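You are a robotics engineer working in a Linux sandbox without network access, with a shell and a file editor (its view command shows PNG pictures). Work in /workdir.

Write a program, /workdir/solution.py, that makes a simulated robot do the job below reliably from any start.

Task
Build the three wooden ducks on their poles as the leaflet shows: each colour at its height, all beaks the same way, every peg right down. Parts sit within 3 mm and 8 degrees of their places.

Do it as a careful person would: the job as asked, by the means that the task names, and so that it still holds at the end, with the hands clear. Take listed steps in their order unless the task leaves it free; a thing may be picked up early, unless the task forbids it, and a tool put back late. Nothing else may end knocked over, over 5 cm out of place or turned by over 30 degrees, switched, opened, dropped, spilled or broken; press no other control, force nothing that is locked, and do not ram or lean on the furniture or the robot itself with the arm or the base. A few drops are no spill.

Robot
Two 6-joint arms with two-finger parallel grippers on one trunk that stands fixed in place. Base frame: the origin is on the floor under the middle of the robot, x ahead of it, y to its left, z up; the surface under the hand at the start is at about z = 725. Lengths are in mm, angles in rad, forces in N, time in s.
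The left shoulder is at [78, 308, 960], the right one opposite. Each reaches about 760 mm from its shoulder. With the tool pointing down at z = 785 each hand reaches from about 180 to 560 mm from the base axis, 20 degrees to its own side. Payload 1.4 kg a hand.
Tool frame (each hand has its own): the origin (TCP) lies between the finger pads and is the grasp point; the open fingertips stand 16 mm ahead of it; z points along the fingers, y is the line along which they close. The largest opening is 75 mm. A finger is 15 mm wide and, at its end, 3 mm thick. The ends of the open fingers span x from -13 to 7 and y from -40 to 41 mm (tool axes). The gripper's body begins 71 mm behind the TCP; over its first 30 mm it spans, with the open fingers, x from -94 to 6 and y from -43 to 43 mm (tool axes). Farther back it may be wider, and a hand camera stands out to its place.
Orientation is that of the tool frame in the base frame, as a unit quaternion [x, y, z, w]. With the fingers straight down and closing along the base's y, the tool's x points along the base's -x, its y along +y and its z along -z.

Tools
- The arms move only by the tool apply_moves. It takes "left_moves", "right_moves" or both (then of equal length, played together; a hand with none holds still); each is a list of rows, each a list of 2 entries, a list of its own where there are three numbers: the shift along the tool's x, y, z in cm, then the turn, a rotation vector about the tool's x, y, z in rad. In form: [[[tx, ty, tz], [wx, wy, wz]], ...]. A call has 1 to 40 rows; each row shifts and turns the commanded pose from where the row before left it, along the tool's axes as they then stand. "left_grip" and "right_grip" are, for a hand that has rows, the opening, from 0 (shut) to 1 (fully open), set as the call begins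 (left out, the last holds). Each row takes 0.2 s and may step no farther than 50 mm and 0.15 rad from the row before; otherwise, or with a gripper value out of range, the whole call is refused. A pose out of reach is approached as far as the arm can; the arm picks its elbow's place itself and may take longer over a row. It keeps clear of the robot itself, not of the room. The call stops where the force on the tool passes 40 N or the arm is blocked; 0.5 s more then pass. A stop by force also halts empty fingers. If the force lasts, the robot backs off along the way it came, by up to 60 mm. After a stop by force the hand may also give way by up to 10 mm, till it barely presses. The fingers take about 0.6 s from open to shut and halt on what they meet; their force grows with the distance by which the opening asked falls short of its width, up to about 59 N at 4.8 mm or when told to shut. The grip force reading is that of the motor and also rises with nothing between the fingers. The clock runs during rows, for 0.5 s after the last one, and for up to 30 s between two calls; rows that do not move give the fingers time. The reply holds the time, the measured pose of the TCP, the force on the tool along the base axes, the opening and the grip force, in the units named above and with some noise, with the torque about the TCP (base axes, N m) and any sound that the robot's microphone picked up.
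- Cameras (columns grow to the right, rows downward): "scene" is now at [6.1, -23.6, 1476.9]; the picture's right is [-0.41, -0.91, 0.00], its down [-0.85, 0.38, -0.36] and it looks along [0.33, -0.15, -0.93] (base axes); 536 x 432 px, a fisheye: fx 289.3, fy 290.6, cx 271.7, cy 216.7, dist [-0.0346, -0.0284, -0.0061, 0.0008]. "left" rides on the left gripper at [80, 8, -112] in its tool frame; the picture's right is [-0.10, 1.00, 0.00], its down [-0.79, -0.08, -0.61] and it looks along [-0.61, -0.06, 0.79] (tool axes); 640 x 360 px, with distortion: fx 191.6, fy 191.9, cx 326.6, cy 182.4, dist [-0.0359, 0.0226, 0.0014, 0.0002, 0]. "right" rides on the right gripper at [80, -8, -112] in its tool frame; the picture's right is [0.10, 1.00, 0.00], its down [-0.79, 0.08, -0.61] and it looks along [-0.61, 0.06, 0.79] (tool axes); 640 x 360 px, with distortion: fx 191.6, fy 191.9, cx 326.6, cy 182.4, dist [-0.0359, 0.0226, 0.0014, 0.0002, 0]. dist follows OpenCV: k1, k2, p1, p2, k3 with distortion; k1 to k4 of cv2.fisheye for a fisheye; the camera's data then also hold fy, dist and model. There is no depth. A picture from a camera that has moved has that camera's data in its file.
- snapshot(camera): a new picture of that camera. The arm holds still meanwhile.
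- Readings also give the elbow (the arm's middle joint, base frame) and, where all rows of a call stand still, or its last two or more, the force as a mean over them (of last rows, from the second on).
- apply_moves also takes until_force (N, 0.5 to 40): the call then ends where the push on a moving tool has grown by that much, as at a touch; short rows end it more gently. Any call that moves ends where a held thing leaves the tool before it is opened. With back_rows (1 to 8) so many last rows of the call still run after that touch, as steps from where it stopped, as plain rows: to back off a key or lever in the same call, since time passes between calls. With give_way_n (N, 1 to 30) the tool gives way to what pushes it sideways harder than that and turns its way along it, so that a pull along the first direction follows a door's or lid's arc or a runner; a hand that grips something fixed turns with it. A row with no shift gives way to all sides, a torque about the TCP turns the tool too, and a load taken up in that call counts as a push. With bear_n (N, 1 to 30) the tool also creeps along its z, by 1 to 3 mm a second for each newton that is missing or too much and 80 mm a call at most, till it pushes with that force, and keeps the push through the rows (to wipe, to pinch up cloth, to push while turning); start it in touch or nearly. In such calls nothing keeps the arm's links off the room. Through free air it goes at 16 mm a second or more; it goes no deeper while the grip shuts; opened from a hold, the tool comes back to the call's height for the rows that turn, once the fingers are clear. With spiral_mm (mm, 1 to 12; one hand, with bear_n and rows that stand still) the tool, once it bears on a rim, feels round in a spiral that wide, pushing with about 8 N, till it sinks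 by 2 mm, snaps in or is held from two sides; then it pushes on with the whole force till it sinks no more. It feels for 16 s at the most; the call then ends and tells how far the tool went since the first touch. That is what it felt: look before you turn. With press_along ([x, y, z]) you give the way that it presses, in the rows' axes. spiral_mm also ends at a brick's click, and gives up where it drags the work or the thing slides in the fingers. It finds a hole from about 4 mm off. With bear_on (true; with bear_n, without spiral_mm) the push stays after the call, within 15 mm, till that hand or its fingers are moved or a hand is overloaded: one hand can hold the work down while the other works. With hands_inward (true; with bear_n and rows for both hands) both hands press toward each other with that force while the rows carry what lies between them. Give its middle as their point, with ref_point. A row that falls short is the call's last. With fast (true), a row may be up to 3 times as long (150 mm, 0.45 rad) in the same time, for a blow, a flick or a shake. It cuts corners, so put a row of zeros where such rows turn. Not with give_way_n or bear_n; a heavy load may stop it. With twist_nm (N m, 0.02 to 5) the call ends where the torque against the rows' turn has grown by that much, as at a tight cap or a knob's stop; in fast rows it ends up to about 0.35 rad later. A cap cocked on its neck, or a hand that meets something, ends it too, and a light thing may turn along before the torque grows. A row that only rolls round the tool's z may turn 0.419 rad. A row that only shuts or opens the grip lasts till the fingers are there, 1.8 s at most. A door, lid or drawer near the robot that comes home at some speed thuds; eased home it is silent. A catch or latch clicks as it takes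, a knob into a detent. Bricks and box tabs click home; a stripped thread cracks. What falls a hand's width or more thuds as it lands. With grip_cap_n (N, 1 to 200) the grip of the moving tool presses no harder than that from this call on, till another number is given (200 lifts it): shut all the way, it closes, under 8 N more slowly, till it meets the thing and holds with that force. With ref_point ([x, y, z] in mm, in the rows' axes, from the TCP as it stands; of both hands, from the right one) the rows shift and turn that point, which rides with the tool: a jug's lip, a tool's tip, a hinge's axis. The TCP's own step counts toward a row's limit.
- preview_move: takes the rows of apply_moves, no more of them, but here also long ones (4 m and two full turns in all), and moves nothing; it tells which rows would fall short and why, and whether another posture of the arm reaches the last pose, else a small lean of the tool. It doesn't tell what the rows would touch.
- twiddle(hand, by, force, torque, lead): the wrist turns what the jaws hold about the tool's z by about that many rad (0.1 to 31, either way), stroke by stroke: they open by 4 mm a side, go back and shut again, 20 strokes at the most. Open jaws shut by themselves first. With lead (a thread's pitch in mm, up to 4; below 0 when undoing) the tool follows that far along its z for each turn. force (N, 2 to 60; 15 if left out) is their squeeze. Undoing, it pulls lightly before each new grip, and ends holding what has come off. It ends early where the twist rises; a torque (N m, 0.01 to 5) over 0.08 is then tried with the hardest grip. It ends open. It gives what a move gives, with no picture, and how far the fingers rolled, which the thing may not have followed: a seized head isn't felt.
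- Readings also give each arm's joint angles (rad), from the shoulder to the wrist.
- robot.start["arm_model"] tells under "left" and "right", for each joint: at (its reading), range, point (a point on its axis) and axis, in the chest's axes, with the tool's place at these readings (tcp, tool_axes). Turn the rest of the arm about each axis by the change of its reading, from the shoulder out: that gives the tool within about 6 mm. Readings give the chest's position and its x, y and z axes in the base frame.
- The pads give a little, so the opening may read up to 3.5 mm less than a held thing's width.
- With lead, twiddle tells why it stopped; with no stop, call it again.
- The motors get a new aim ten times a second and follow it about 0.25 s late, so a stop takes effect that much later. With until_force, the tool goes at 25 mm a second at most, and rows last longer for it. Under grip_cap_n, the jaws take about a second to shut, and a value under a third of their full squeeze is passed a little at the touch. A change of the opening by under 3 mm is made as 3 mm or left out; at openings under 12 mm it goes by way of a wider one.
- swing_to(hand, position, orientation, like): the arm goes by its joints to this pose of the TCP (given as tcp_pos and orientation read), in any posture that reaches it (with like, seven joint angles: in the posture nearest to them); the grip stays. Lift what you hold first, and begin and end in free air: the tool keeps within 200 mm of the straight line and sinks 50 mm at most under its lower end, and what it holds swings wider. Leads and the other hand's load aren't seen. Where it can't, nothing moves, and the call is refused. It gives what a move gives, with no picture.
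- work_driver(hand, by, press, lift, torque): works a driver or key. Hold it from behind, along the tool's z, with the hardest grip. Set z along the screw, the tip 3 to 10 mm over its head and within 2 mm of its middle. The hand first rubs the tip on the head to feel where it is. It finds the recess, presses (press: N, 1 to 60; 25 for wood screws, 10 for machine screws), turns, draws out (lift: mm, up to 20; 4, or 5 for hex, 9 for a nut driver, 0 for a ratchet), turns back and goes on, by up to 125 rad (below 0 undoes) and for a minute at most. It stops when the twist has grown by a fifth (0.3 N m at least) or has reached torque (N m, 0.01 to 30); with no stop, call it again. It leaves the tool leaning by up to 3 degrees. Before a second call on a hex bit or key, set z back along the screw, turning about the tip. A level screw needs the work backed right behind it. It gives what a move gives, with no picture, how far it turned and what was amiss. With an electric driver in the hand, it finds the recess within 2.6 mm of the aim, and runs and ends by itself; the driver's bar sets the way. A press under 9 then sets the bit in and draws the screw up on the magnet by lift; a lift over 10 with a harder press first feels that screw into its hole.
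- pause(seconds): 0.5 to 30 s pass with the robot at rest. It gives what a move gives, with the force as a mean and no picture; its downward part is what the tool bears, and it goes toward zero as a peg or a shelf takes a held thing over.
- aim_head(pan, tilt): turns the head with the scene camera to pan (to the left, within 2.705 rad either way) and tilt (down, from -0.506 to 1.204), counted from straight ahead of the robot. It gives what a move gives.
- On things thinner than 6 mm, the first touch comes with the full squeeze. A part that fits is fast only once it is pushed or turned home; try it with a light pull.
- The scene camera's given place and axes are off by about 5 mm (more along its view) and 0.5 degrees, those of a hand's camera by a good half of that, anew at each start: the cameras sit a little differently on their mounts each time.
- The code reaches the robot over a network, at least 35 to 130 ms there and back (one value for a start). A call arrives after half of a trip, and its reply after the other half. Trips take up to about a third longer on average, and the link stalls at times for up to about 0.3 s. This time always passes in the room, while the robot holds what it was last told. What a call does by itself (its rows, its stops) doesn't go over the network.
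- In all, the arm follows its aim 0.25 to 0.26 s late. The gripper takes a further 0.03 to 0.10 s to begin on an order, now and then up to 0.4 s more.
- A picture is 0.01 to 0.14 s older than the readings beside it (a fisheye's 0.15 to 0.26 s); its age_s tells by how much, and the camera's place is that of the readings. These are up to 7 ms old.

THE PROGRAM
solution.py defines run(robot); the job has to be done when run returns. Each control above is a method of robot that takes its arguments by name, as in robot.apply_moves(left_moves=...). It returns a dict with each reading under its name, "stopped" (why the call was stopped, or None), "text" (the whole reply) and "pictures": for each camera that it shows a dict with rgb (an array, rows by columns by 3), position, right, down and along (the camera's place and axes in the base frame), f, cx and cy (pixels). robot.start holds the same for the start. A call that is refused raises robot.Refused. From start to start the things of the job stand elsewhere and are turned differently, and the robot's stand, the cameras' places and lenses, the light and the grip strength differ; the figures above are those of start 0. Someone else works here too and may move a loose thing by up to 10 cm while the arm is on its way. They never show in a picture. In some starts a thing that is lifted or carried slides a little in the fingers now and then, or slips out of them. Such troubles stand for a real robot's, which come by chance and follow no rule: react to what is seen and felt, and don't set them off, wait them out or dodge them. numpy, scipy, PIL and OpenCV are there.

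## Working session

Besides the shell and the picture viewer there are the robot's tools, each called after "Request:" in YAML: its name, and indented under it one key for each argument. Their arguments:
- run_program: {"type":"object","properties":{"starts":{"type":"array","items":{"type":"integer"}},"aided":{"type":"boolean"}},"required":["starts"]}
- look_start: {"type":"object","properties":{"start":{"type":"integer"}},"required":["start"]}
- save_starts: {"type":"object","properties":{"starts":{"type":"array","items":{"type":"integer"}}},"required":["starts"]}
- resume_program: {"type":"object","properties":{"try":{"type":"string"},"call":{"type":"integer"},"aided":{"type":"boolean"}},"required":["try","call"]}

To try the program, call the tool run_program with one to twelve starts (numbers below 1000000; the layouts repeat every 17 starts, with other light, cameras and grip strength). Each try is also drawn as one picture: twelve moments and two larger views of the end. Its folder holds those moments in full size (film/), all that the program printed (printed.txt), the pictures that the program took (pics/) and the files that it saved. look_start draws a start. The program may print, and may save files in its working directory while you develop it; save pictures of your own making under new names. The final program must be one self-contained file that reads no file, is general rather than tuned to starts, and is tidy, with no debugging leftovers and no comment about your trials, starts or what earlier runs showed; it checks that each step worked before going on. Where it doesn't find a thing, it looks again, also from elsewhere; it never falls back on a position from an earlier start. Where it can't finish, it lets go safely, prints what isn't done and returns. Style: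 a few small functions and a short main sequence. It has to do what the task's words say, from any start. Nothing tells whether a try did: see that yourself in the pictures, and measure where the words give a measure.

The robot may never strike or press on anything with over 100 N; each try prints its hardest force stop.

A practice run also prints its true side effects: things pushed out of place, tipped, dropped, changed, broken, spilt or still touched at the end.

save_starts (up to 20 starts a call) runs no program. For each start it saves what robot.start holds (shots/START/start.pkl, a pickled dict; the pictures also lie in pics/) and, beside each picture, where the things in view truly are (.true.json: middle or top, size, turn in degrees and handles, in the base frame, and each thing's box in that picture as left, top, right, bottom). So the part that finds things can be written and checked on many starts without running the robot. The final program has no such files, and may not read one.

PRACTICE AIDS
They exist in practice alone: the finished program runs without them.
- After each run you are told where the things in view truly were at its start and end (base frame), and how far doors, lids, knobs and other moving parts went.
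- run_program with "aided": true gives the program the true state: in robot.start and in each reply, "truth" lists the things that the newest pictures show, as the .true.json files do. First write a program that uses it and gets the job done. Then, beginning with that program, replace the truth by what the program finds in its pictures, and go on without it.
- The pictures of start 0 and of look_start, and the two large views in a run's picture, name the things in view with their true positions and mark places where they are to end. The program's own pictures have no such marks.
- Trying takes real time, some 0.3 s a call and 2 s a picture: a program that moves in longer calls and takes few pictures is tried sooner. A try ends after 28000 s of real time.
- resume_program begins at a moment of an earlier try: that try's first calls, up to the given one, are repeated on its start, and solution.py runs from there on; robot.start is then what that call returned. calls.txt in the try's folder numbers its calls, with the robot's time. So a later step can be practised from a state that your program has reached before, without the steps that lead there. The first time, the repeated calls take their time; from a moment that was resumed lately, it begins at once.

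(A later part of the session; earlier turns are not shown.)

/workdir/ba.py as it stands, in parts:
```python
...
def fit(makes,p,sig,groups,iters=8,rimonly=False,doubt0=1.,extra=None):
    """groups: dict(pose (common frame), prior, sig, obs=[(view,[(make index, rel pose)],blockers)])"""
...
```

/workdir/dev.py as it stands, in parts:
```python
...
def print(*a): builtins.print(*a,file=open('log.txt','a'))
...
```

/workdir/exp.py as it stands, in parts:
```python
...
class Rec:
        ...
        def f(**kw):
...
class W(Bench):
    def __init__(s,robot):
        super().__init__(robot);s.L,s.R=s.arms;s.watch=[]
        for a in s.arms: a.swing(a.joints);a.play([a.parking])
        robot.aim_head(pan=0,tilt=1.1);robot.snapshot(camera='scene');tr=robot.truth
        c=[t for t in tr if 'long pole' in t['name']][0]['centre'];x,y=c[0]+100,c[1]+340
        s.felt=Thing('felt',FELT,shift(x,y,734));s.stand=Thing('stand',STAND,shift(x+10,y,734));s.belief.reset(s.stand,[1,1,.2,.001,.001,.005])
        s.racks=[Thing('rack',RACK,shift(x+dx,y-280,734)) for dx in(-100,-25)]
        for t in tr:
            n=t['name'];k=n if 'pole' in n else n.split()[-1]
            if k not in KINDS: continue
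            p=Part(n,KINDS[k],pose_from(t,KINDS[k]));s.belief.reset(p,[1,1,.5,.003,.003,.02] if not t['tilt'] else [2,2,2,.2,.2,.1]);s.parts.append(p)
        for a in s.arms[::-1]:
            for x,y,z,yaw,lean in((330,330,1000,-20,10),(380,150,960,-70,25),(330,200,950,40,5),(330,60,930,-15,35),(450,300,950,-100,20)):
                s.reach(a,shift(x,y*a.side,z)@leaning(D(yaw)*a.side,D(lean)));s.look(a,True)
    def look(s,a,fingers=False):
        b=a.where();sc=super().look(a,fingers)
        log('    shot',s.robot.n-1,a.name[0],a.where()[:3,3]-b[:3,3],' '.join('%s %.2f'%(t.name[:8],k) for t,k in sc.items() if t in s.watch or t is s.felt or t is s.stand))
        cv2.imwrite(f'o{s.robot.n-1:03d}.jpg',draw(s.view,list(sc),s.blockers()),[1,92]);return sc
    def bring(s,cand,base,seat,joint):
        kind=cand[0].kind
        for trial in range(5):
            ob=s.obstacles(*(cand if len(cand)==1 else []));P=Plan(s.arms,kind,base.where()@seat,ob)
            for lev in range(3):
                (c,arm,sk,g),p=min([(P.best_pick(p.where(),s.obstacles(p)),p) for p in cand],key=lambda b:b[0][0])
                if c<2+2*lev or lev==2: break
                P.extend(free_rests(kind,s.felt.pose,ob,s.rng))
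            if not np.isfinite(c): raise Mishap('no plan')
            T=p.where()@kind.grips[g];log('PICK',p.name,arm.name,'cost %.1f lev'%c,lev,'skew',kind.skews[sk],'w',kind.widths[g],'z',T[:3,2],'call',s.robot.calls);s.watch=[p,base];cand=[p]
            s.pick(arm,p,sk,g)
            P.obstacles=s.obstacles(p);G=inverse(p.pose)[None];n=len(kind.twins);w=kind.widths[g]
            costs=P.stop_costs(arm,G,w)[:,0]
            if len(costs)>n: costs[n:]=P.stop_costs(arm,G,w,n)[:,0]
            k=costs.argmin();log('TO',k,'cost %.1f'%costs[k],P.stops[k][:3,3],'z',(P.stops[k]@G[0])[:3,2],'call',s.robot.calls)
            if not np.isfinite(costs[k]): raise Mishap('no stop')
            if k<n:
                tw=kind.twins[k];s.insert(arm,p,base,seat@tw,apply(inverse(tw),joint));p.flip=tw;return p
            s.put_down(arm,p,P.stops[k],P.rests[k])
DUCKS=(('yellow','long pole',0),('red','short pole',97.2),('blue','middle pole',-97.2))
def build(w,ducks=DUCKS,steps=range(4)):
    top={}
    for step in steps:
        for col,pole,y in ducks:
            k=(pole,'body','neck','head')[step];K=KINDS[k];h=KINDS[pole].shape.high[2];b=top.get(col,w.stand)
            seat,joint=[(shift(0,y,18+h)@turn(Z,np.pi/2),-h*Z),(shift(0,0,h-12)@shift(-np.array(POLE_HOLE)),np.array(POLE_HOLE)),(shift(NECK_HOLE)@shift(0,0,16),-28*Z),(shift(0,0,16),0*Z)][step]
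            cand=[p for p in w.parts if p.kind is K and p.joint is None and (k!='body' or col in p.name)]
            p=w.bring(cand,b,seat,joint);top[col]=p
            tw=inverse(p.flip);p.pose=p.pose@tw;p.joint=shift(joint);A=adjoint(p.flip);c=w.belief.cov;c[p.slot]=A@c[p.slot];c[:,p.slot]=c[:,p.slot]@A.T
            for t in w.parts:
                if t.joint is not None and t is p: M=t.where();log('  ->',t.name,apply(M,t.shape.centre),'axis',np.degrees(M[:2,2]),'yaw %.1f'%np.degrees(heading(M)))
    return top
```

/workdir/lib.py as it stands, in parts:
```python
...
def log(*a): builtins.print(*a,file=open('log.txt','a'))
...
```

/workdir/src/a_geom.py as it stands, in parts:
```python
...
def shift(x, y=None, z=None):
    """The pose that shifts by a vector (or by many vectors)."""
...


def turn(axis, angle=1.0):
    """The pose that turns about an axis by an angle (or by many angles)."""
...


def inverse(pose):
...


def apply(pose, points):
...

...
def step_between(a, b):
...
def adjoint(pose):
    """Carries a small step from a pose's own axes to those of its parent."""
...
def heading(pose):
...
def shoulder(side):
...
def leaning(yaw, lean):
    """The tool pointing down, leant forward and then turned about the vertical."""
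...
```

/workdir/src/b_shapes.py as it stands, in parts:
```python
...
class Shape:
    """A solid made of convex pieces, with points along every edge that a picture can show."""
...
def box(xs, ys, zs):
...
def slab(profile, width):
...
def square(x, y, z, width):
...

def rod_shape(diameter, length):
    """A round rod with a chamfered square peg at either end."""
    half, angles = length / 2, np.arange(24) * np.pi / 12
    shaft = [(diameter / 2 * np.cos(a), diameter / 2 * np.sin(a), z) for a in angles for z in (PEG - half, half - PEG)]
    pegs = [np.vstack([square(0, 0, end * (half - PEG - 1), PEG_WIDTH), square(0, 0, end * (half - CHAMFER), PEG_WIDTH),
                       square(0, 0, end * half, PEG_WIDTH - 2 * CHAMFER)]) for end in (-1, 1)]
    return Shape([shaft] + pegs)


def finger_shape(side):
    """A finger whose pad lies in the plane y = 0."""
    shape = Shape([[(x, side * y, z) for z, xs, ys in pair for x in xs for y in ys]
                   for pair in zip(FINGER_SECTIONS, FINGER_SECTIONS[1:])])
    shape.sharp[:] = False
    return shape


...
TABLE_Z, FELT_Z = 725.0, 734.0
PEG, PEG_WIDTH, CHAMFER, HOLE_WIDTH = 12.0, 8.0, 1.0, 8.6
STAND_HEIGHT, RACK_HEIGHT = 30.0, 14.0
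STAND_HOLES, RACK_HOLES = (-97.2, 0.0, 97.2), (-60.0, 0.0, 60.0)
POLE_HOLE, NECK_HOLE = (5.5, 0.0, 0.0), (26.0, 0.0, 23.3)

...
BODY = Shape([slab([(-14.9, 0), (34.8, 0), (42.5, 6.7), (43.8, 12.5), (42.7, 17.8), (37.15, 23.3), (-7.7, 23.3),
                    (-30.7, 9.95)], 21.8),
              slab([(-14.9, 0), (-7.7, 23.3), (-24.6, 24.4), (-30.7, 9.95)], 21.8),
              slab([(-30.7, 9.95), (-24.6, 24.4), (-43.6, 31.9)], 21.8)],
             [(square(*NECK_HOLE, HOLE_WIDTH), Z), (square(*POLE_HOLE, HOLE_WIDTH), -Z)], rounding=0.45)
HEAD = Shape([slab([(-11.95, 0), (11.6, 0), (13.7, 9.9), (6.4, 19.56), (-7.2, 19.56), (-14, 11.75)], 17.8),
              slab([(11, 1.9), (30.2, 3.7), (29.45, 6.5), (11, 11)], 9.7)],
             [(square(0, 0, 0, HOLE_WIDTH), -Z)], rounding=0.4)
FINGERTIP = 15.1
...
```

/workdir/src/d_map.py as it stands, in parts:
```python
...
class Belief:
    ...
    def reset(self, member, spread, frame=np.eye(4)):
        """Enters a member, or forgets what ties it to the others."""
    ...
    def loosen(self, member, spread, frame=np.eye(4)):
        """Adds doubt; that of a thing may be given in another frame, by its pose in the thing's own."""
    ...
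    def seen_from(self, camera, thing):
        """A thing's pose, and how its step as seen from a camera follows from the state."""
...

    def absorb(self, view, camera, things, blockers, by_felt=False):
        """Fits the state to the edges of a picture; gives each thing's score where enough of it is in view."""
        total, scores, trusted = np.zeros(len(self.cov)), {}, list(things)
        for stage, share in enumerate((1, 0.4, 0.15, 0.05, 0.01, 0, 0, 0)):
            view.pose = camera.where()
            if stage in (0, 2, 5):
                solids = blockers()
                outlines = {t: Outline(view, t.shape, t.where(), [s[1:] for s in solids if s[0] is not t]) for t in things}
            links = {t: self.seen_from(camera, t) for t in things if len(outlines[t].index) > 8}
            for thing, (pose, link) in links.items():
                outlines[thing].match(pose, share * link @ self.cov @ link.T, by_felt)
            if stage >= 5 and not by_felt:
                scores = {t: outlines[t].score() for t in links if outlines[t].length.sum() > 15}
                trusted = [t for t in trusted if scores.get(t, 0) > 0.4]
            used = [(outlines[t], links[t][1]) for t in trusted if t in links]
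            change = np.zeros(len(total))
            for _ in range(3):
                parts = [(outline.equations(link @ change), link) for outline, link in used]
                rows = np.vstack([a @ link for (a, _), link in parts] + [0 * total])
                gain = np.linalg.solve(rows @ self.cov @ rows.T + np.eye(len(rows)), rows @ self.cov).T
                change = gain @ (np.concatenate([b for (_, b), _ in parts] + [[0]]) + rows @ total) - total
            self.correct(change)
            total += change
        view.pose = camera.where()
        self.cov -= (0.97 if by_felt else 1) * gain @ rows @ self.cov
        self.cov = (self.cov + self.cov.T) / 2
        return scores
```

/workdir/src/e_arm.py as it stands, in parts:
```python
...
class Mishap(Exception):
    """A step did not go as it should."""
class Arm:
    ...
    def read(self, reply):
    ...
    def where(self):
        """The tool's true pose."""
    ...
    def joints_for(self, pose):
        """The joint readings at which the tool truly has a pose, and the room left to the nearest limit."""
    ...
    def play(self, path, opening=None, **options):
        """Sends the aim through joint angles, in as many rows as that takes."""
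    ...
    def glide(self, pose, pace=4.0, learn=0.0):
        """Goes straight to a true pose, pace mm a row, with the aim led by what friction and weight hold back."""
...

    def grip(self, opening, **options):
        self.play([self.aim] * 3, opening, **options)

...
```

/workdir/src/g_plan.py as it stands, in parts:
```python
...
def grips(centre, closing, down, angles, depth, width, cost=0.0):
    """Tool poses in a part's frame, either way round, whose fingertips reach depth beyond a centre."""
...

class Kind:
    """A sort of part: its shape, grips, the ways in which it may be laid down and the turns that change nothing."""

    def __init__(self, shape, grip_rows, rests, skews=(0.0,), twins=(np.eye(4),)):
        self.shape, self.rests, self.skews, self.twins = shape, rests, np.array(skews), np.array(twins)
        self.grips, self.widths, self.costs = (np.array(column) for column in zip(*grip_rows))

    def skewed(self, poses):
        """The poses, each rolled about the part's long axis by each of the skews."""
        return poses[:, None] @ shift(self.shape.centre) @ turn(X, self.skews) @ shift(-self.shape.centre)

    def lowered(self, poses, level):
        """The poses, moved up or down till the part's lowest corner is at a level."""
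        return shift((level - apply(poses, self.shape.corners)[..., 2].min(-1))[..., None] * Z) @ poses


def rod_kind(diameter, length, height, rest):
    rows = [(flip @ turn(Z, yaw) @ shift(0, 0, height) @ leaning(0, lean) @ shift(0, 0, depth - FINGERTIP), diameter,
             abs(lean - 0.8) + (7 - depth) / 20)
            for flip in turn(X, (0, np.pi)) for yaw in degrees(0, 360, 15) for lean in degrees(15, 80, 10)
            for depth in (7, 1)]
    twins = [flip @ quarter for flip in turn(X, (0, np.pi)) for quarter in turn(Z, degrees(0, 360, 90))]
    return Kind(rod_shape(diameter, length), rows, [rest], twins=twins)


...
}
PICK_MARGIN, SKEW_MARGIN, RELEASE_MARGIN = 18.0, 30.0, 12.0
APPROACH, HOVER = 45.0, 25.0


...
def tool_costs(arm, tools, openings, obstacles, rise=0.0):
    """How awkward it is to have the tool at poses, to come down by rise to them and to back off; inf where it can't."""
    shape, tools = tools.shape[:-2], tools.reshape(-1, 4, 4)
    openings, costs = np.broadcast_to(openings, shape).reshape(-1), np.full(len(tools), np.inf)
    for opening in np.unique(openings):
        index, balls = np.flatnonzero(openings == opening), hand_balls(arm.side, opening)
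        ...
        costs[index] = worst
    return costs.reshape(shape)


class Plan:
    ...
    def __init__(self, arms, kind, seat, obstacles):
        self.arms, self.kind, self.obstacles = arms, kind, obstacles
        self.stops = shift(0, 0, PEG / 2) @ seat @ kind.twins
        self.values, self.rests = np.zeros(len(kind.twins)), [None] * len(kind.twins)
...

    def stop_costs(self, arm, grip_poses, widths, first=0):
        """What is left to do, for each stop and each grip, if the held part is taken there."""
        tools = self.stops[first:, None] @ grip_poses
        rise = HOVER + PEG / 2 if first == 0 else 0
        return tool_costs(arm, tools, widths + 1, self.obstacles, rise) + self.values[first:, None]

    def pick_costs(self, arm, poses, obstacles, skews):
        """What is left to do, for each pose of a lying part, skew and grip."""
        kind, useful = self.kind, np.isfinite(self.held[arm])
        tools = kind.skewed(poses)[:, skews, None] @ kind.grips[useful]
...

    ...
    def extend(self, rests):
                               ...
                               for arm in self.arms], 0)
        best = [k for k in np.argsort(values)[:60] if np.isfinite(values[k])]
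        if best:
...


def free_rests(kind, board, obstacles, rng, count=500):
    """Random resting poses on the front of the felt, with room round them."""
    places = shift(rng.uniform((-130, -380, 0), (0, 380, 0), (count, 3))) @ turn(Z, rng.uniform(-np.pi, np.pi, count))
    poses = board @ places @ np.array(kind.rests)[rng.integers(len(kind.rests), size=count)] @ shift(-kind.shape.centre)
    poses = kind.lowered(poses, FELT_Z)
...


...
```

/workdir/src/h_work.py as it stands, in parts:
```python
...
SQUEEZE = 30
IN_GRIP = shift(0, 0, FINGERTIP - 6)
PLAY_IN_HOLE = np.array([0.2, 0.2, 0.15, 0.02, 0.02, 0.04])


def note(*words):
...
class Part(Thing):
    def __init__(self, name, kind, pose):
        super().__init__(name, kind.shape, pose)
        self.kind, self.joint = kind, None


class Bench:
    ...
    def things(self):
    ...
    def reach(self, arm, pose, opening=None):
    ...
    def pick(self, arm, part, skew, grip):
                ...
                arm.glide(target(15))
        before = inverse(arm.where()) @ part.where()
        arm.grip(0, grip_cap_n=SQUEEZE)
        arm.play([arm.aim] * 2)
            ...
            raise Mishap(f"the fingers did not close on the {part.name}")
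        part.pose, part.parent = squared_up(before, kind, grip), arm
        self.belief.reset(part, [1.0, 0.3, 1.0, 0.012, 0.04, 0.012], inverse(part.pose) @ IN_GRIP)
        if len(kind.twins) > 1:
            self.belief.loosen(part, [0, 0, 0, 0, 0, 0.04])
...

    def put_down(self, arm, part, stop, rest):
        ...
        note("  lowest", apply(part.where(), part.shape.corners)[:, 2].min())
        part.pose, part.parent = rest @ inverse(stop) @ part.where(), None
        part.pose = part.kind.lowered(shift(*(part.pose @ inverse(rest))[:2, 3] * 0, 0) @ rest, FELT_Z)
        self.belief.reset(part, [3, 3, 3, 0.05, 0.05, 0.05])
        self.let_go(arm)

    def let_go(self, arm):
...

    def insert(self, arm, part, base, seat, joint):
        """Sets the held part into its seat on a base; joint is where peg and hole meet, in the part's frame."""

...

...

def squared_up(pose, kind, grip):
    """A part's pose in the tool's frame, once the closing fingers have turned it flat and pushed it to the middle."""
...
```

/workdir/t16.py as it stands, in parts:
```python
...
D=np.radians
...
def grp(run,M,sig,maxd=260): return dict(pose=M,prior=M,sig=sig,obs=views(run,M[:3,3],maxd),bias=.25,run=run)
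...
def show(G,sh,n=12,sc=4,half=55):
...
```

View /workdir/v/a.png

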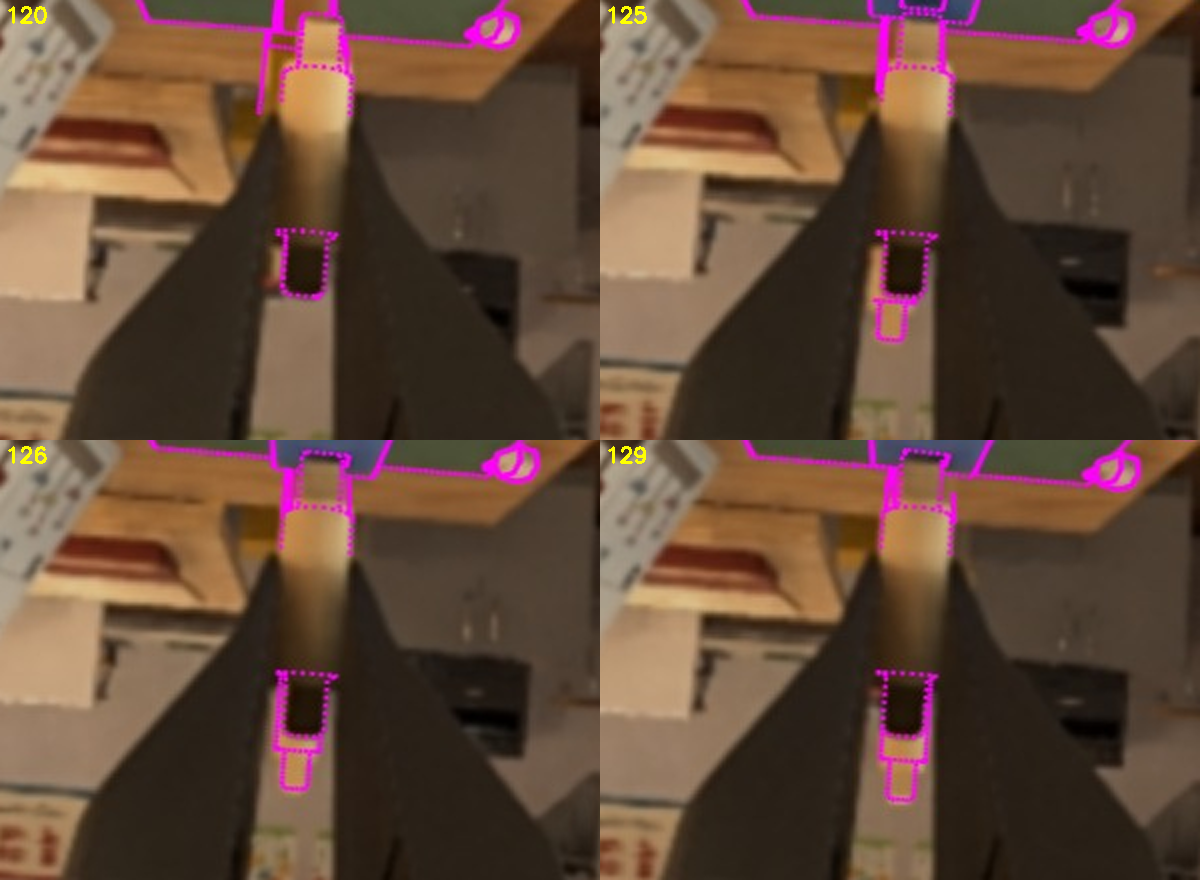

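```bash
cd /workdir; cat > t21.py <<'E'
from t16 import *
def mkrod(L):
    def mk(p):
        half,an=(L+p['dl'])/2,np.arange(24)*np.pi/12
        shaft=[(p['d']/2*np.cos(a),p['d']/2*np.sin(a),z) for a in an for z in(p['pb']-half,half-p['pt'])]
        pegs=[np.vstack([square(0,0,e*(half-p[k]-1),p['w']),square(0,0,e*(half-p['c']),p['w']),square(0,0,e*half,p['w']-2*p['c'])]) for e,k in((-1,'pb'),(1,'pt'))]
        return [shaft]+pegs,[]
    return mk
nk=lambda x,y,z,yaw:shift(x,y,z)@turn(Z,D(yaw))
S=[1,1,.15,.002,.002,.02]
G=[grp('006_start8',nk(359,-34,762,-19),S),grp('006_start8',nk(369,-432,753,27),S),grp('006_start8',nk(534,-357,762,-134),S),grp('006_start17',nk(346,-117,753,81),S),grp('006_start17',nk(370,-368,762,-23),S),grp('006_start17',nk(410,-521,762,-131),S),
 grp('008_start12',nk(437,-302,762,-169),S),grp('008_start2',nk(447,-114,762,158),S)]
print([len(g['obs']) for g in G]);G=[g for g in G if g['obs']]
p=dict(dl=0,d=14,pb=10,pt=10,w=8,c=1);fit([mkrod(56)],p,{'c':.01},G,5,doubt0=1);p,sh=fit([mkrod(56)],p,dict(dl=1,d=.5,pb=2,pt=2,w=1,c=.5),G,10,doubt0=.7);show(G,sh[0],8,sc=6,half=40)
for L,dy in((124,60),(94,0),(154,-60)):
    G=[grp('006_start8',nk(400,-295+dy,736+L/2,0),[1,1,.15,.02,.02,.03]),grp('006_start17',nk(400,-395+dy,736+L/2,0),[1,1,.15,.02,.02,.03])]
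    for g in G:
        for v,_,bl in g['obs']: bl.append((RACK,shift(400,g['pose'][1,3]-dy,734),0))
    p=dict(dl=0,d=16,pb=12,pt=11,w=8,c=1);fit([mkrod(L)],p,{'c':.01},G,5,doubt0=1);fit([mkrod(L)],p,dict(dl=1,d=.5,pt=2,w=1,c=.5),G,10,doubt0=.7)
E
python3 t21.py
```

```text
[13, 0, 0, 7, 0, 0, 0, 0]
score 0.66 0.5 {'c': (1.0, 0.01)}
score 0.67 0.51 {'dl': (-0.29, 0.69), 'd': (14.12, 0.05), 'pb': (9.69, 0.38), 'pt': (9.89, 0.36), 'w': (7.88, 0.07), 'c': (1.17, 0.35)}
numpy/_core/fromnumeric.py:3860: RuntimeWarning: Mean of empty slice.
  return _methods._mean(a, axis=axis, dtype=dtype,
numpy/_core/_methods.py:144: RuntimeWarning: invalid value encountered in scalar divide
  ret = ret.dtype.type(ret / rcount)
Traceback (most recent call last):
  File "/workdir/t21.py", line 19, in <module>
    p=dict(dl=0,d=16,pb=12,pt=11,w=8,c=1);fit([mkrod(L)],p,{'c':.01},G,5,doubt0=1);fit([mkrod(L)],p,dict(dl=1,d=.5,pt=2,w=1,c=.5),G,10,doubt0=.7)
                                          ~~~^^^^^^^^^^^^^^^^^^^^^^^^^^^^^^^^^^^^^
  File "/workdir/ba.py", line 30, in fit
    print('score',np.mean(sc).round(2),np.min(sc).round(2),{k:(round(float(p[k]),2),round(float(s),2)) for k,s in zip(names,np.sqrt(np.diag(np.linalg.inv(H))))})
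                                       ~~~~~~^^^^
ValueError: zero-size array to reduction operation minimum which has no identity
```

View /workdir/v/a.png

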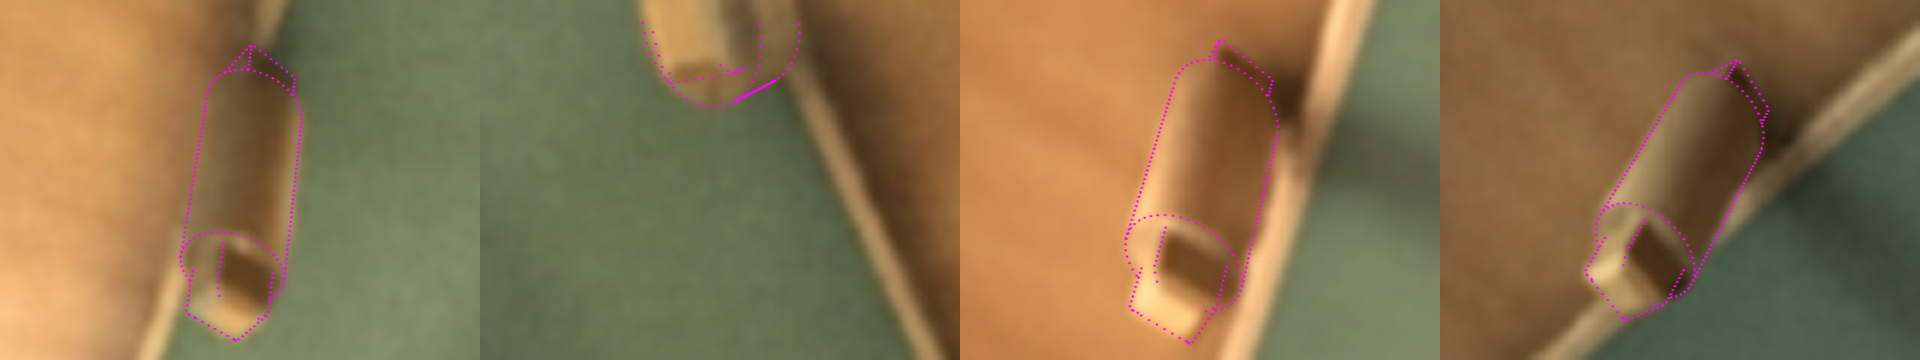

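```bash
cd /workdir; python3 - <<'E'
s=open('src/b_shapes.py').read()
a=s.index('def rod_shape');b=s.index('def finger_shape')
s=s[:a]+'''def rod_shape(diameter, length, peg):
    """A round rod with a square peg at either end; its frame lies in the lower shoulder."""
    top = length - 2 * peg
    shaft = [(diameter / 2 * np.cos(a), diameter / 2 * np.sin(a), z) for a in np.arange(24) * np.pi / 12 for z in (0, top)]
    sides = (-PEG_WIDTH / 2, PEG_WIDTH / 2)
    return Shape([shaft, box(sides, sides, (-peg, 1)), box(sides, sides, (top - 1, top + peg))], rounding=0.3)


'''+s[b:]
s=s.replace("PEG, PEG_WIDTH, CHAMFER, HOLE_WIDTH = 12.0, 8.0, 1.0, 8.6","POLE_PEG, NECK_PEG, PEG_WIDTH, HOLE_WIDTH = 12.0, 10.0, 8.0, 8.6")
s=s.replace("POLE_HOLE, NECK_HOLE = (5.5, 0.0, 0.0), (26.0, 0.0, 23.3)","NECK_HOLE = (20.0, 0.0, 23.3)")
a=s.index('BODY = ');b=s.index('HEAD = ')
s=s[:a]+'''BODY = Shape([slab([(-20.9, 0), (28.8, 0), (36.5, 6.7), (37.8, 12.5), (36.7, 17.8), (31.15, 23.3), (-13.7, 23.3),
                    (-36.7, 9.95)], 21.8),
              slab([(-20.9, 0), (-13.7, 23.3), (-30.6, 24.4), (-36.7, 9.95)], 21.8),
              slab([(-36.7, 9.95), (-30.6, 24.4), (-49.6, 31.9)], 21.8)],
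             [(square(*NECK_HOLE, HOLE_WIDTH), Z), (square(0, 0, 0, HOLE_WIDTH), -Z)], rounding=0.45)
'''+s[b:]
open('src/b_shapes.py','w').write(s)

s=open('src/d_map.py').read()
s=s.replace('''    def absorb(''','''    def hang(self, thing, parent, twin=np.eye(4)):
        """Gives a thing another parent, and its frame a turn that changes nothing, keeping what is known."""
        pose, link = self.seen_from(parent, thing)
        thing.pose, thing.parent = inverse(parent.where()) @ pose @ twin, parent
        link = adjoint(inverse(twin)) @ link
        self.cov[thing.slot] = link @ self.cov
        self.cov[:, thing.slot] = self.cov @ link.T

    def absorb(''')
open('src/d_map.py','w').write(s)

s=open('src/e_arm.py').read()
s=s.replace('''    def grip(self''','''    def carry_on(self, by, pace=3.0):
        """Shifts the aim by a vector, so that the joints that needn't turn stay stuck where they are."""
        steps = np.linspace(0, 1, 2 + int(np.linalg.norm(by) / pace))
        path = self.joints_for(shift(steps[:, None] * by) @ self.where())[0]
        path = self.aim + path[1:] - path[0]
        self.play([*path, path[-1]])

    def grip(self''')
open('src/e_arm.py','w').write(s)

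s=open('src/g_plan.py').read()
a=s.index('class Kind');b=s.index('    def skewed')
s=s[:a]+'''class Kind:
    """A sort of part, with its frame in its lower joint.

    peg: how deep that joint is; socket: where the next part sits on it; rests: how it may be laid down;
    skews: how far it may be rolled as it is gripped or laid down; twins: the turns that change nothing."""

    def __init__(self, shape, peg, socket, grip_rows, rests, skews=(0.0,), twins=(np.eye(4),)):
        self.shape, self.peg, self.socket, self.rests = shape, peg, shift(socket), np.array(rests)
        self.skews, self.twins = np.array(skews), np.array(twins)
        self.grips, self.widths, self.costs = (np.array(column) for column in zip(*grip_rows))

'''+s[b:]
a=s.index('def rod_kind');b=s.index('PICK_MARGIN,')
s=s[:a]+'''def rod_kind(diameter, length, peg, grip_height, rest):
    top = length - 2 * peg
    flips = np.eye(4), shift(0, 0, top) @ turn(X, np.pi)
    rows = [(flip @ shift(0, 0, grip_height) @ leaning(yaw, lean) @ shift(0, 0, depth - FINGERTIP), diameter,
             min(abs(lean - 0.8), 1) + (7 - depth) / 20)
            for flip in flips for yaw in degrees(0, 360, 15) for depth in (7, 1.5)
            for lean in np.radians((-50, -35, 15, 25, 35, 45, 55, 65, 75))]
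    twins = [flip @ quarter for flip in flips for quarter in turn(Z, degrees(0, 360, 90))]
    return Kind(rod_shape(diameter, length, peg), peg, top * Z, rows, [rest], twins=twins)


UPRIGHT, ON_LEFT, ON_RIGHT = turn(X, (0, -np.pi / 2, np.pi / 2))
BODY_GRIPS = ([row for x, z, cost in ((0, 12, 0), (0, 15, 0.1), (-16, 12, 0.3), (18, 12, 0.3))
               for row in grips(np.array([x, 0, z]), Y, -Z, degrees(-50, 51, 10), 6, 21.8, cost)]
              + [row for way in (Y, -Y) for row in grips(np.array([21, 0, 11.65]), Z, way, degrees(-40, 41, 10), 5, 23.3)])
HEAD_GRIPS = (grips(np.array([0, 0, 10.5]), Y, -Z, degrees(-50, 51, 10), 5, 17.8)
              + grips(np.array([8.1, 0, 9]), X, -Z, degrees(-130, 131, 10), 4, 44.2, 0.2))
KINDS = {"body": Kind(BODY, POLE_PEG, NECK_HOLE, BODY_GRIPS, [UPRIGHT, ON_LEFT, ON_RIGHT], degrees(-30, 31, 15)),
         "head": Kind(HEAD, NECK_PEG, 0 * Z, HEAD_GRIPS, [UPRIGHT], degrees(-30, 31, 15)),
         "neck": rod_kind(14, 56, NECK_PEG, 21, UPRIGHT),
         **{name: rod_kind(16, length, POLE_PEG, length - 40, ON_LEFT)
            for name, length in (("short pole", 94), ("middle pole", 124), ("long pole", 154))}}
'''+s[b:]
s=s.replace('''    shape, tools = tools.shape[:-2], tools.reshape(-1, 4, 4)
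    openings, costs = np.broadcast_to(openings, shape).reshape(-1), np.full(len(tools), np.inf)
''','''    table = np.c_[tools.reshape(-1, 16), np.broadcast_to(openings, tools.shape[:-2]).reshape(-1)]
    _, first, back = np.unique(table.round(3) @ np.sqrt(np.arange(2, 19)), return_index=True, return_inverse=True)
    shape, tools, openings = tools.shape[:-2], table[first, :16].reshape(-1, 4, 4), table[first, 16]
    costs = np.full(len(tools), np.inf)
''').replace("return costs.reshape(shape)","return costs[back].reshape(shape)")
s=s.replace("shift(0, 0, PEG / 2) @ seat","shift(0, 0, kind.peg / 2) @ seat")
s=s.replace('''        rise = HOVER + PEG / 2 if first == 0 else 0
        return tool_costs(arm, tools, widths + 1, self.obstacles, rise) + self.values[first:, None]
''','''        return tool_costs(arm, tools, widths + 1, self.obstacles, rise) + self.values[first:, None]
''')
a=s.index('    def stop_costs');b=s.index('    def pick_costs')
s=s[:a]+'''    def stop_costs(self, arm, grip_poses, widths, first=0):
        """What is left to do, for each stop from the first on and each grip, if the held part is taken there."""
        tools, seats = self.stops[first:, None] @ grip_poses, max(len(self.kind.twins) - first, 0)
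        sight = tools[:seats, :, :3, :3] @ CAMERA_SIGHT
        at_seats = (tool_costs(arm, tools[:seats], widths + 1, self.obstacles, HOVER + self.kind.peg / 2)
                    + 0.7 * sight[..., 1] ** 2 + sight[..., 2] ** 2)
        return np.r_[at_seats, tool_costs(arm, tools[seats:], widths + 1, self.obstacles)] + self.values[first:, None]

'''+s[b:]
s=s.replace("APPROACH, HOVER = 45.0, 25.0","APPROACH, HOVER = 45.0, 25.0\nCAMERA_SIGHT = np.array([-0.55, 0, 0.835])")
s=s.replace("np.argsort(values)[:60]","np.argsort(values)[:7000 // len(kind.grips)]")
s=s.replace("def free_rests(kind, board, obstacles, rng, count=500):",'def free_rests(kind, board, obstacles, rng):')
s=s.replace('''    places = shift(rng''','''    count = 70000 // len(kind.grips)
    places = shift(rng''').replace("np.array(kind.rests)[","kind.rests[")
open('src/g_plan.py','w').write(s)

s=open('src/h_work.py').read()
s=s.replace("PLAY_IN_HOLE = np.array([0.2, 0.2, 0.15, 0.02, 0.02, 0.04])\n","")
s=s.replace("self.kind, self.joint = kind, None","self.kind, self.seat = kind, None")
s=s.replace('''        before = inverse(arm.where()) @ part.where()
        arm.grip(0, grip_cap_n=SQUEEZE)''','''        self.belief.hang(part, arm)
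        arm.grip(0, grip_cap_n=SQUEEZE)''')
s=s.replace('''        part.pose, part.parent = squared_up(before, kind, grip), arm
        self.belief.reset(part, [1.0, 0.3, 1.0, 0.012, 0.04, 0.012], inverse(part.pose) @ IN_GRIP)
''','''        part.pose = squared_up(part.pose, kind, grip)
        self.belief.loosen(part, np.array([0.6, 0.3, 0.6, 0.012, 0.03, 0.012]) * (1 + 6 * abs(kind.skews[skew])),
                           inverse(part.pose) @ IN_GRIP)
''')
s=s.replace('''        part.pose, part.parent = rest @ inverse(stop) @ part.where(), None
        part.pose = part.kind.lowered(shift(*(part.pose @ inverse(rest))[:2, 3] * 0, 0) @ rest, FELT_Z)
''','''        part.pose, part.parent = shift((part.where() - stop)[:3, 3] * (1, 1, 0)) @ rest, None
''')
a=s.index('    def insert(');b=s.index('def squared_up')
s=s[:a]+'''    def insert(self, arm, part, base, seat):
        """Sets the held part into its seat on a base."""
        peg = part.kind.peg

        def place():
            """The seat, turned halfway from how its base stands to how the leaflet has it."""
            pose = base.where() @ seat
            return pose @ turn(step_between(pose, self.stand.where() @ turn(Z, np.pi / 2))[3:] / 2)

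        def target(gap):
            return shift(0, 0, peg + gap) @ place() @ inverse(part.pose)

        def offset():
            """From the place where the peg meets the hole to the part."""
            return (part.where() - base.where() @ seat)[:3, 3] - peg * Z

        def twist():
            return np.degrees(step_between(base.where() @ seat, part.where())[3:])

        self.reach(arm, target(HOVER))
        self.look(arm)
        for attempt in range(10):
            arm.glide(target(15), learn=0.6 if attempt == 0 else 0)
            self.settle(base)
            if attempt == 0:
                self.look(arm)
            arm.glide(target(4), pace=3, learn=0.6)
            self.look(arm)
            note("  hover", offset(), twist())
            if np.hypot(*offset()[:2]) > 1.0 + 0.15 * attempt:
                continue
            arm.carry_on(-(offset()[2] + 6) * Z)
            self.shake(base)
            self.look(arm)
            note("  peck", offset(), twist())
            if offset()[2] < -2.5:
                break
        else:
            raise Mishap(f"the {part.name} does not go in")
        arm.carry_on(-(offset()[2] + peg + 1) * Z)
        self.shake(base)
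        self.look(arm)
        note("  seat", offset(), twist(), arm.force)
        self.belief.hang(part, base)
        part.seat = seat
        self.settle(part)
        self.belief.loosen(part, [0, 0, 2, 0, 0, 0.03])
        self.let_go(arm)
        note("  after", offset(), twist())
        self.settle(part)

    def chain(self, thing):
        """A set part and the parts under it."""
        return [] if thing is self.stand else [thing] + self.chain(thing.parent)

    def shake(self, thing):
        """Allows for the play of the joints under a push."""
        for part in self.chain(thing):
            self.belief.loosen(part, [0.15, 0.15, 0.1, 0.015, 0.015, 0.02])
        self.belief.loosen(self.stand, [0.1, 0.1, 0, 0, 0, 0.0005])

    def settle(self, thing):
        """Left alone, the parts stand upright on their shoulders; only their turn in the holes stays."""
        for part in self.chain(thing):
            part.pose = part.seat @ turn(Z, np.clip(heading(inverse(part.seat) @ part.pose), -0.07, 0.07))
            self.belief.reset(part, [0.2, 0.2, 0.2, 0.003, 0.003, 0.02])


'''+s[b:]
open('src/h_work.py','w').write(s)

s=open('exp.py').read()
s=s.replace("cv2.imwrite(f'o{","s.rec.append(dict(i=s.robot.n-1,arm=a.name,cam=a.camera.where(),things=[(t.name,t.where(),t.parent and t.parent.name,sc.get(t)) for t in s.things()],fingers=[(k,f.where()) for x in s.arms for k,f in zip((-1,1),x.fingers)],palms=[x.where() for x in s.arms]));pickle.dump(s.rec,open('rec.pkl','wb'))\n        cv2.imwrite(f'o{")
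s=s.replace("s.watch=[]\n","s.watch=[];s.rec=[]\n")
s=s.replace("base,seat,joint):","base,seat):")
a=s.index("            costs=P.stop_costs");b=s.index("            k=costs.argmin()")
s=s[:a]+"            costs=P.stop_costs(arm,G,w)[:,0]\n"+s[b:]
s=s.replace("tw=kind.twins[k];s.insert(arm,p,base,seat@tw,apply(inverse(tw),joint));p.flip=tw;return p","s.belief.hang(p,arm,inverse(kind.twins[k]));s.insert(arm,p,base,seat);return p")
a=s.index("def build")
s=s[:a]+'''def build(w,ducks=DUCKS,steps=range(4)):
    top={}
    for step in steps:
        for col,pole,y in ducks:
            k=(pole,'body','neck','head')[step];K=KINDS[k];b=top.get(col,w.stand)
            seat=b.kind.socket if step else shift(0,y,30)@turn(Z,np.pi/2)
            cand=[p for p in w.parts if p.kind is K and p.seat is None and (k!='body' or col in p.name)]
            p=top[col]=w.bring(cand,b,seat);M=p.where();c=apply(M,p.shape.centre);tr=sorted(w.robot.truth or [],key=lambda t:np.linalg.norm(c-t['centre']))[:1]
            log('  ->',p.name,c,'yaw %.1f'%np.degrees(heading(M)),[(t['centre'],t['yaw'],t['tilt']) for t in tr])
    return top
'''
open('exp.py','w').write(s)
E
python3 -c "import exp"
```

```text
(no output)
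```

Request:
run_program:
  starts: [8,13]
  aided: true

```text
start 8: the program crashed; ended at 646 s after 407 calls; force stops 0; side effects: sotdae neck1 is still touched; picture: runs/015_start8/film.png
truly, at the start (base frame, mm): short pole middle [400.0, -295.0, 783.0], turned -90.0 degrees; red duck body middle [489.0, 284.0, 750.0], turned 175.0 degrees; duck neck middle [359.0, -34.0, 762.0], turned -19.0 degrees; duck head middle [342.0, 242.0, 734.0], turned -100.0 degrees; long pole middle [400.0, -355.0, 813.0], turned -90.0 degrees; yellow duck body middle [384.0, 67.0, 750.0], turned 0.0 degrees; duck neck middle [534.0, -357.0, 762.0], turned -134.0 degrees; duck head middle [359.0, 333.0, 743.0], turned -118.0 degrees; middle pole middle [400.0, -235.0, 798.0], turned -90.0 degrees; blue duck body middle [494.0, 222.0, 750.0], turned -15.0 degrees; duck neck middle [369.0, -432.0, 753.0], turned 27.0 degrees; duck head middle [388.0, 173.0, 743.0], turned 27.0 degrees; walnut stand middle [510.0, -15.0, 749.0], turned -90.0 degrees; duck kit board middle [500.0, -15.0, 736.0], turned -90.0 degrees
truly, at the end (base frame, mm): short pole middle [510.0, 82.0, 799.0], turned -91.0 degrees; red duck body middle [510.0, 76.0, 850.0], turned -91.0 degrees; duck neck middle [509.0, 4.0, 936.0], turned 4.0 degrees; duck head middle [342.0, 242.0, 734.0], turned -100.0 degrees; long pole middle [510.0, -15.0, 829.0], turned -91.0 degrees; yellow duck body middle [510.0, -21.0, 910.0], turned -88.0 degrees; duck neck middle [507.0, -93.0, 916.0], turned -91.0 degrees; duck head middle [359.0, 333.0, 743.0], turned -118.0 degrees; middle pole middle [510.0, -112.0, 814.0], turned 180.0 degrees; blue duck body middle [510.0, -119.0,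 881.0], turned -90.0 degrees; duck neck middle [511.0, 102.0, 876.0], turned 88.0 degrees; duck head middle [388.0, 174.0, 743.0], turned 27.0 degrees; walnut stand middle [510.0, -15.0, 749.0], turned -90.0 degrees; duck kit board middle [500.0, -15.0, 736.0], turned -90.0 degrees; wooden ducks leaflet middle [799.0, 228.0, 858.0], turned -83.0 degrees
truly, parts that move: ginger sweet carton back flap turns from 0 (shut) to 108 (open) degrees: 106 at the start, 106 to 106 on the way, 106 at the end
Traceback (most recent call last):
  File "solution.py", line 4, in run
    w=W(Rec(robot));w.top=build(w)
                          ~~~~~^^^
  File "/workdir/exp.py", line 64, in build
    p=top[col]=w.bring(cand,b,seat);M=p.where();c=apply(M,p.shape.centre);tr=sorted(w.robot.truth or [],key=lambda t:np.linalg.norm(c-t['centre']))[:1]
               ~~~~~~~^^^^^^^^^^^^^
  File "/workdir/exp.py", line 54, in bring
    s.belief.hang(p,arm,inverse(kind.twins[k]));s.insert(arm,p,base,seat);return p
                                                ~~~~~~~~^^^^^^^^^^^^^^^^^
  File "/workdir/src/h_work.py", line 160, in insert
    raise Mishap(f"the {part.name} does not go in")
lib.Mishap: the duck neck does not go in

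start 13: the program crashed; ended at 129 s after 87 calls; force stops 0; side effects: sotdae pole1 is still touched; picture: runs/015_start13/film.png
truly, at the start (base frame, mm): short pole middle [450.0, -245.0, 783.0], turned -90.0 degrees; red duck body middle [500.0, 269.0, 750.0], turned -90.0 degrees; duck neck middle [469.0, -95.0, 762.0], turned -143.0 degrees; duck head middle [517.0, 439.0, 743.0], turned -171.0 degrees; long pole middle [450.0, -305.0, 813.0], turned -90.0 degrees; yellow duck body middle [560.0, 269.0, 750.0], turned -90.0 degrees; duck neck middle [562.0, -269.0, 762.0], turned 6.0 degrees; duck head middle [449.0, 394.0, 743.0], turned -23.0 degrees; middle pole middle [450.0, -185.0, 798.0], turned -90.0 degrees; blue duck body middle [414.0, 137.0, 750.0], turned -81.0 degrees; duck neck middle [574.0, -237.0, 762.0], turned -77.0 degrees; duck head middle [442.0, 317.0, 743.0], turned -136.0 degrees; walnut stand middle [560.0, 35.0, 749.0], turned -90.0 degrees; duck kit board middle [550.0, 35.0, 736.0], turned -90.0 degrees
truly, at the end (base frame, mm): red duck body middle [500.0, 269.0, 750.0], turned -90.0 degrees; duck neck middle [469.0, -95.0, 762.0], turned -143.0 degrees; duck head middle [517.0, 439.0, 743.0], turned -171.0 degrees; long pole middle [560.0, 35.0, 838.0], turned -91.0 degrees; yellow duck body middle [560.0, 269.0, 750.0], turned -90.0 degrees; duck neck middle [562.0, -269.0, 762.0], turned 6.0 degrees; duck head middle [449.0, 394.0, 743.0], turned -23.0 degrees; middle pole middle [450.0, -185.0, 798.0], turned -90.0 degrees; blue duck body middle [414.0, 137.0, 750.0], turned -81.0 degrees; duck neck middle [574.0, -237.0, 762.0], turned -77.0 degrees; duck head middle [442.0, 317.0,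 743.0], turned -136.0 degrees; walnut stand middle [560.0, 35.0, 749.0], turned -90.0 degrees; duck kit board middle [550.0, 35.0, 736.0], turned -90.0 degrees; wooden ducks leaflet middle [812.0, 292.0, 858.0], turned -91.0 degrees
truly, parts that move: ginger sweet carton back flap turns from 0 (shut) to 108 (open) degrees: 106 at the start, 106 to 106 on the way, 106 at the end
Traceback (most recent call last):
  File "solution.py", line 4, in run
    w=W(Rec(robot));w.top=build(w)
                          ~~~~~^^^
  File "/workdir/exp.py", line 64, in build
    p=top[col]=w.bring(cand,b,seat);M=p.where();c=apply(M,p.shape.centre);tr=sorted(w.robot.truth or [],key=lambda t:np.linalg.norm(c-t['centre']))[:1]
               ~~~~~~~^^^^^^^^^^^^^
  File "/workdir/exp.py", line 54, in bring
    s.belief.hang(p,arm,inverse(kind.twins[k]));s.insert(arm,p,base,seat);return p
                                                ~~~~~~~~^^^^^^^^^^^^^^^^^
  File "/workdir/src/h_work.py", line 160, in insert
    raise Mishap(f"the {part.name} does not go in")
lib.Mishap: the long pole does not go in
```

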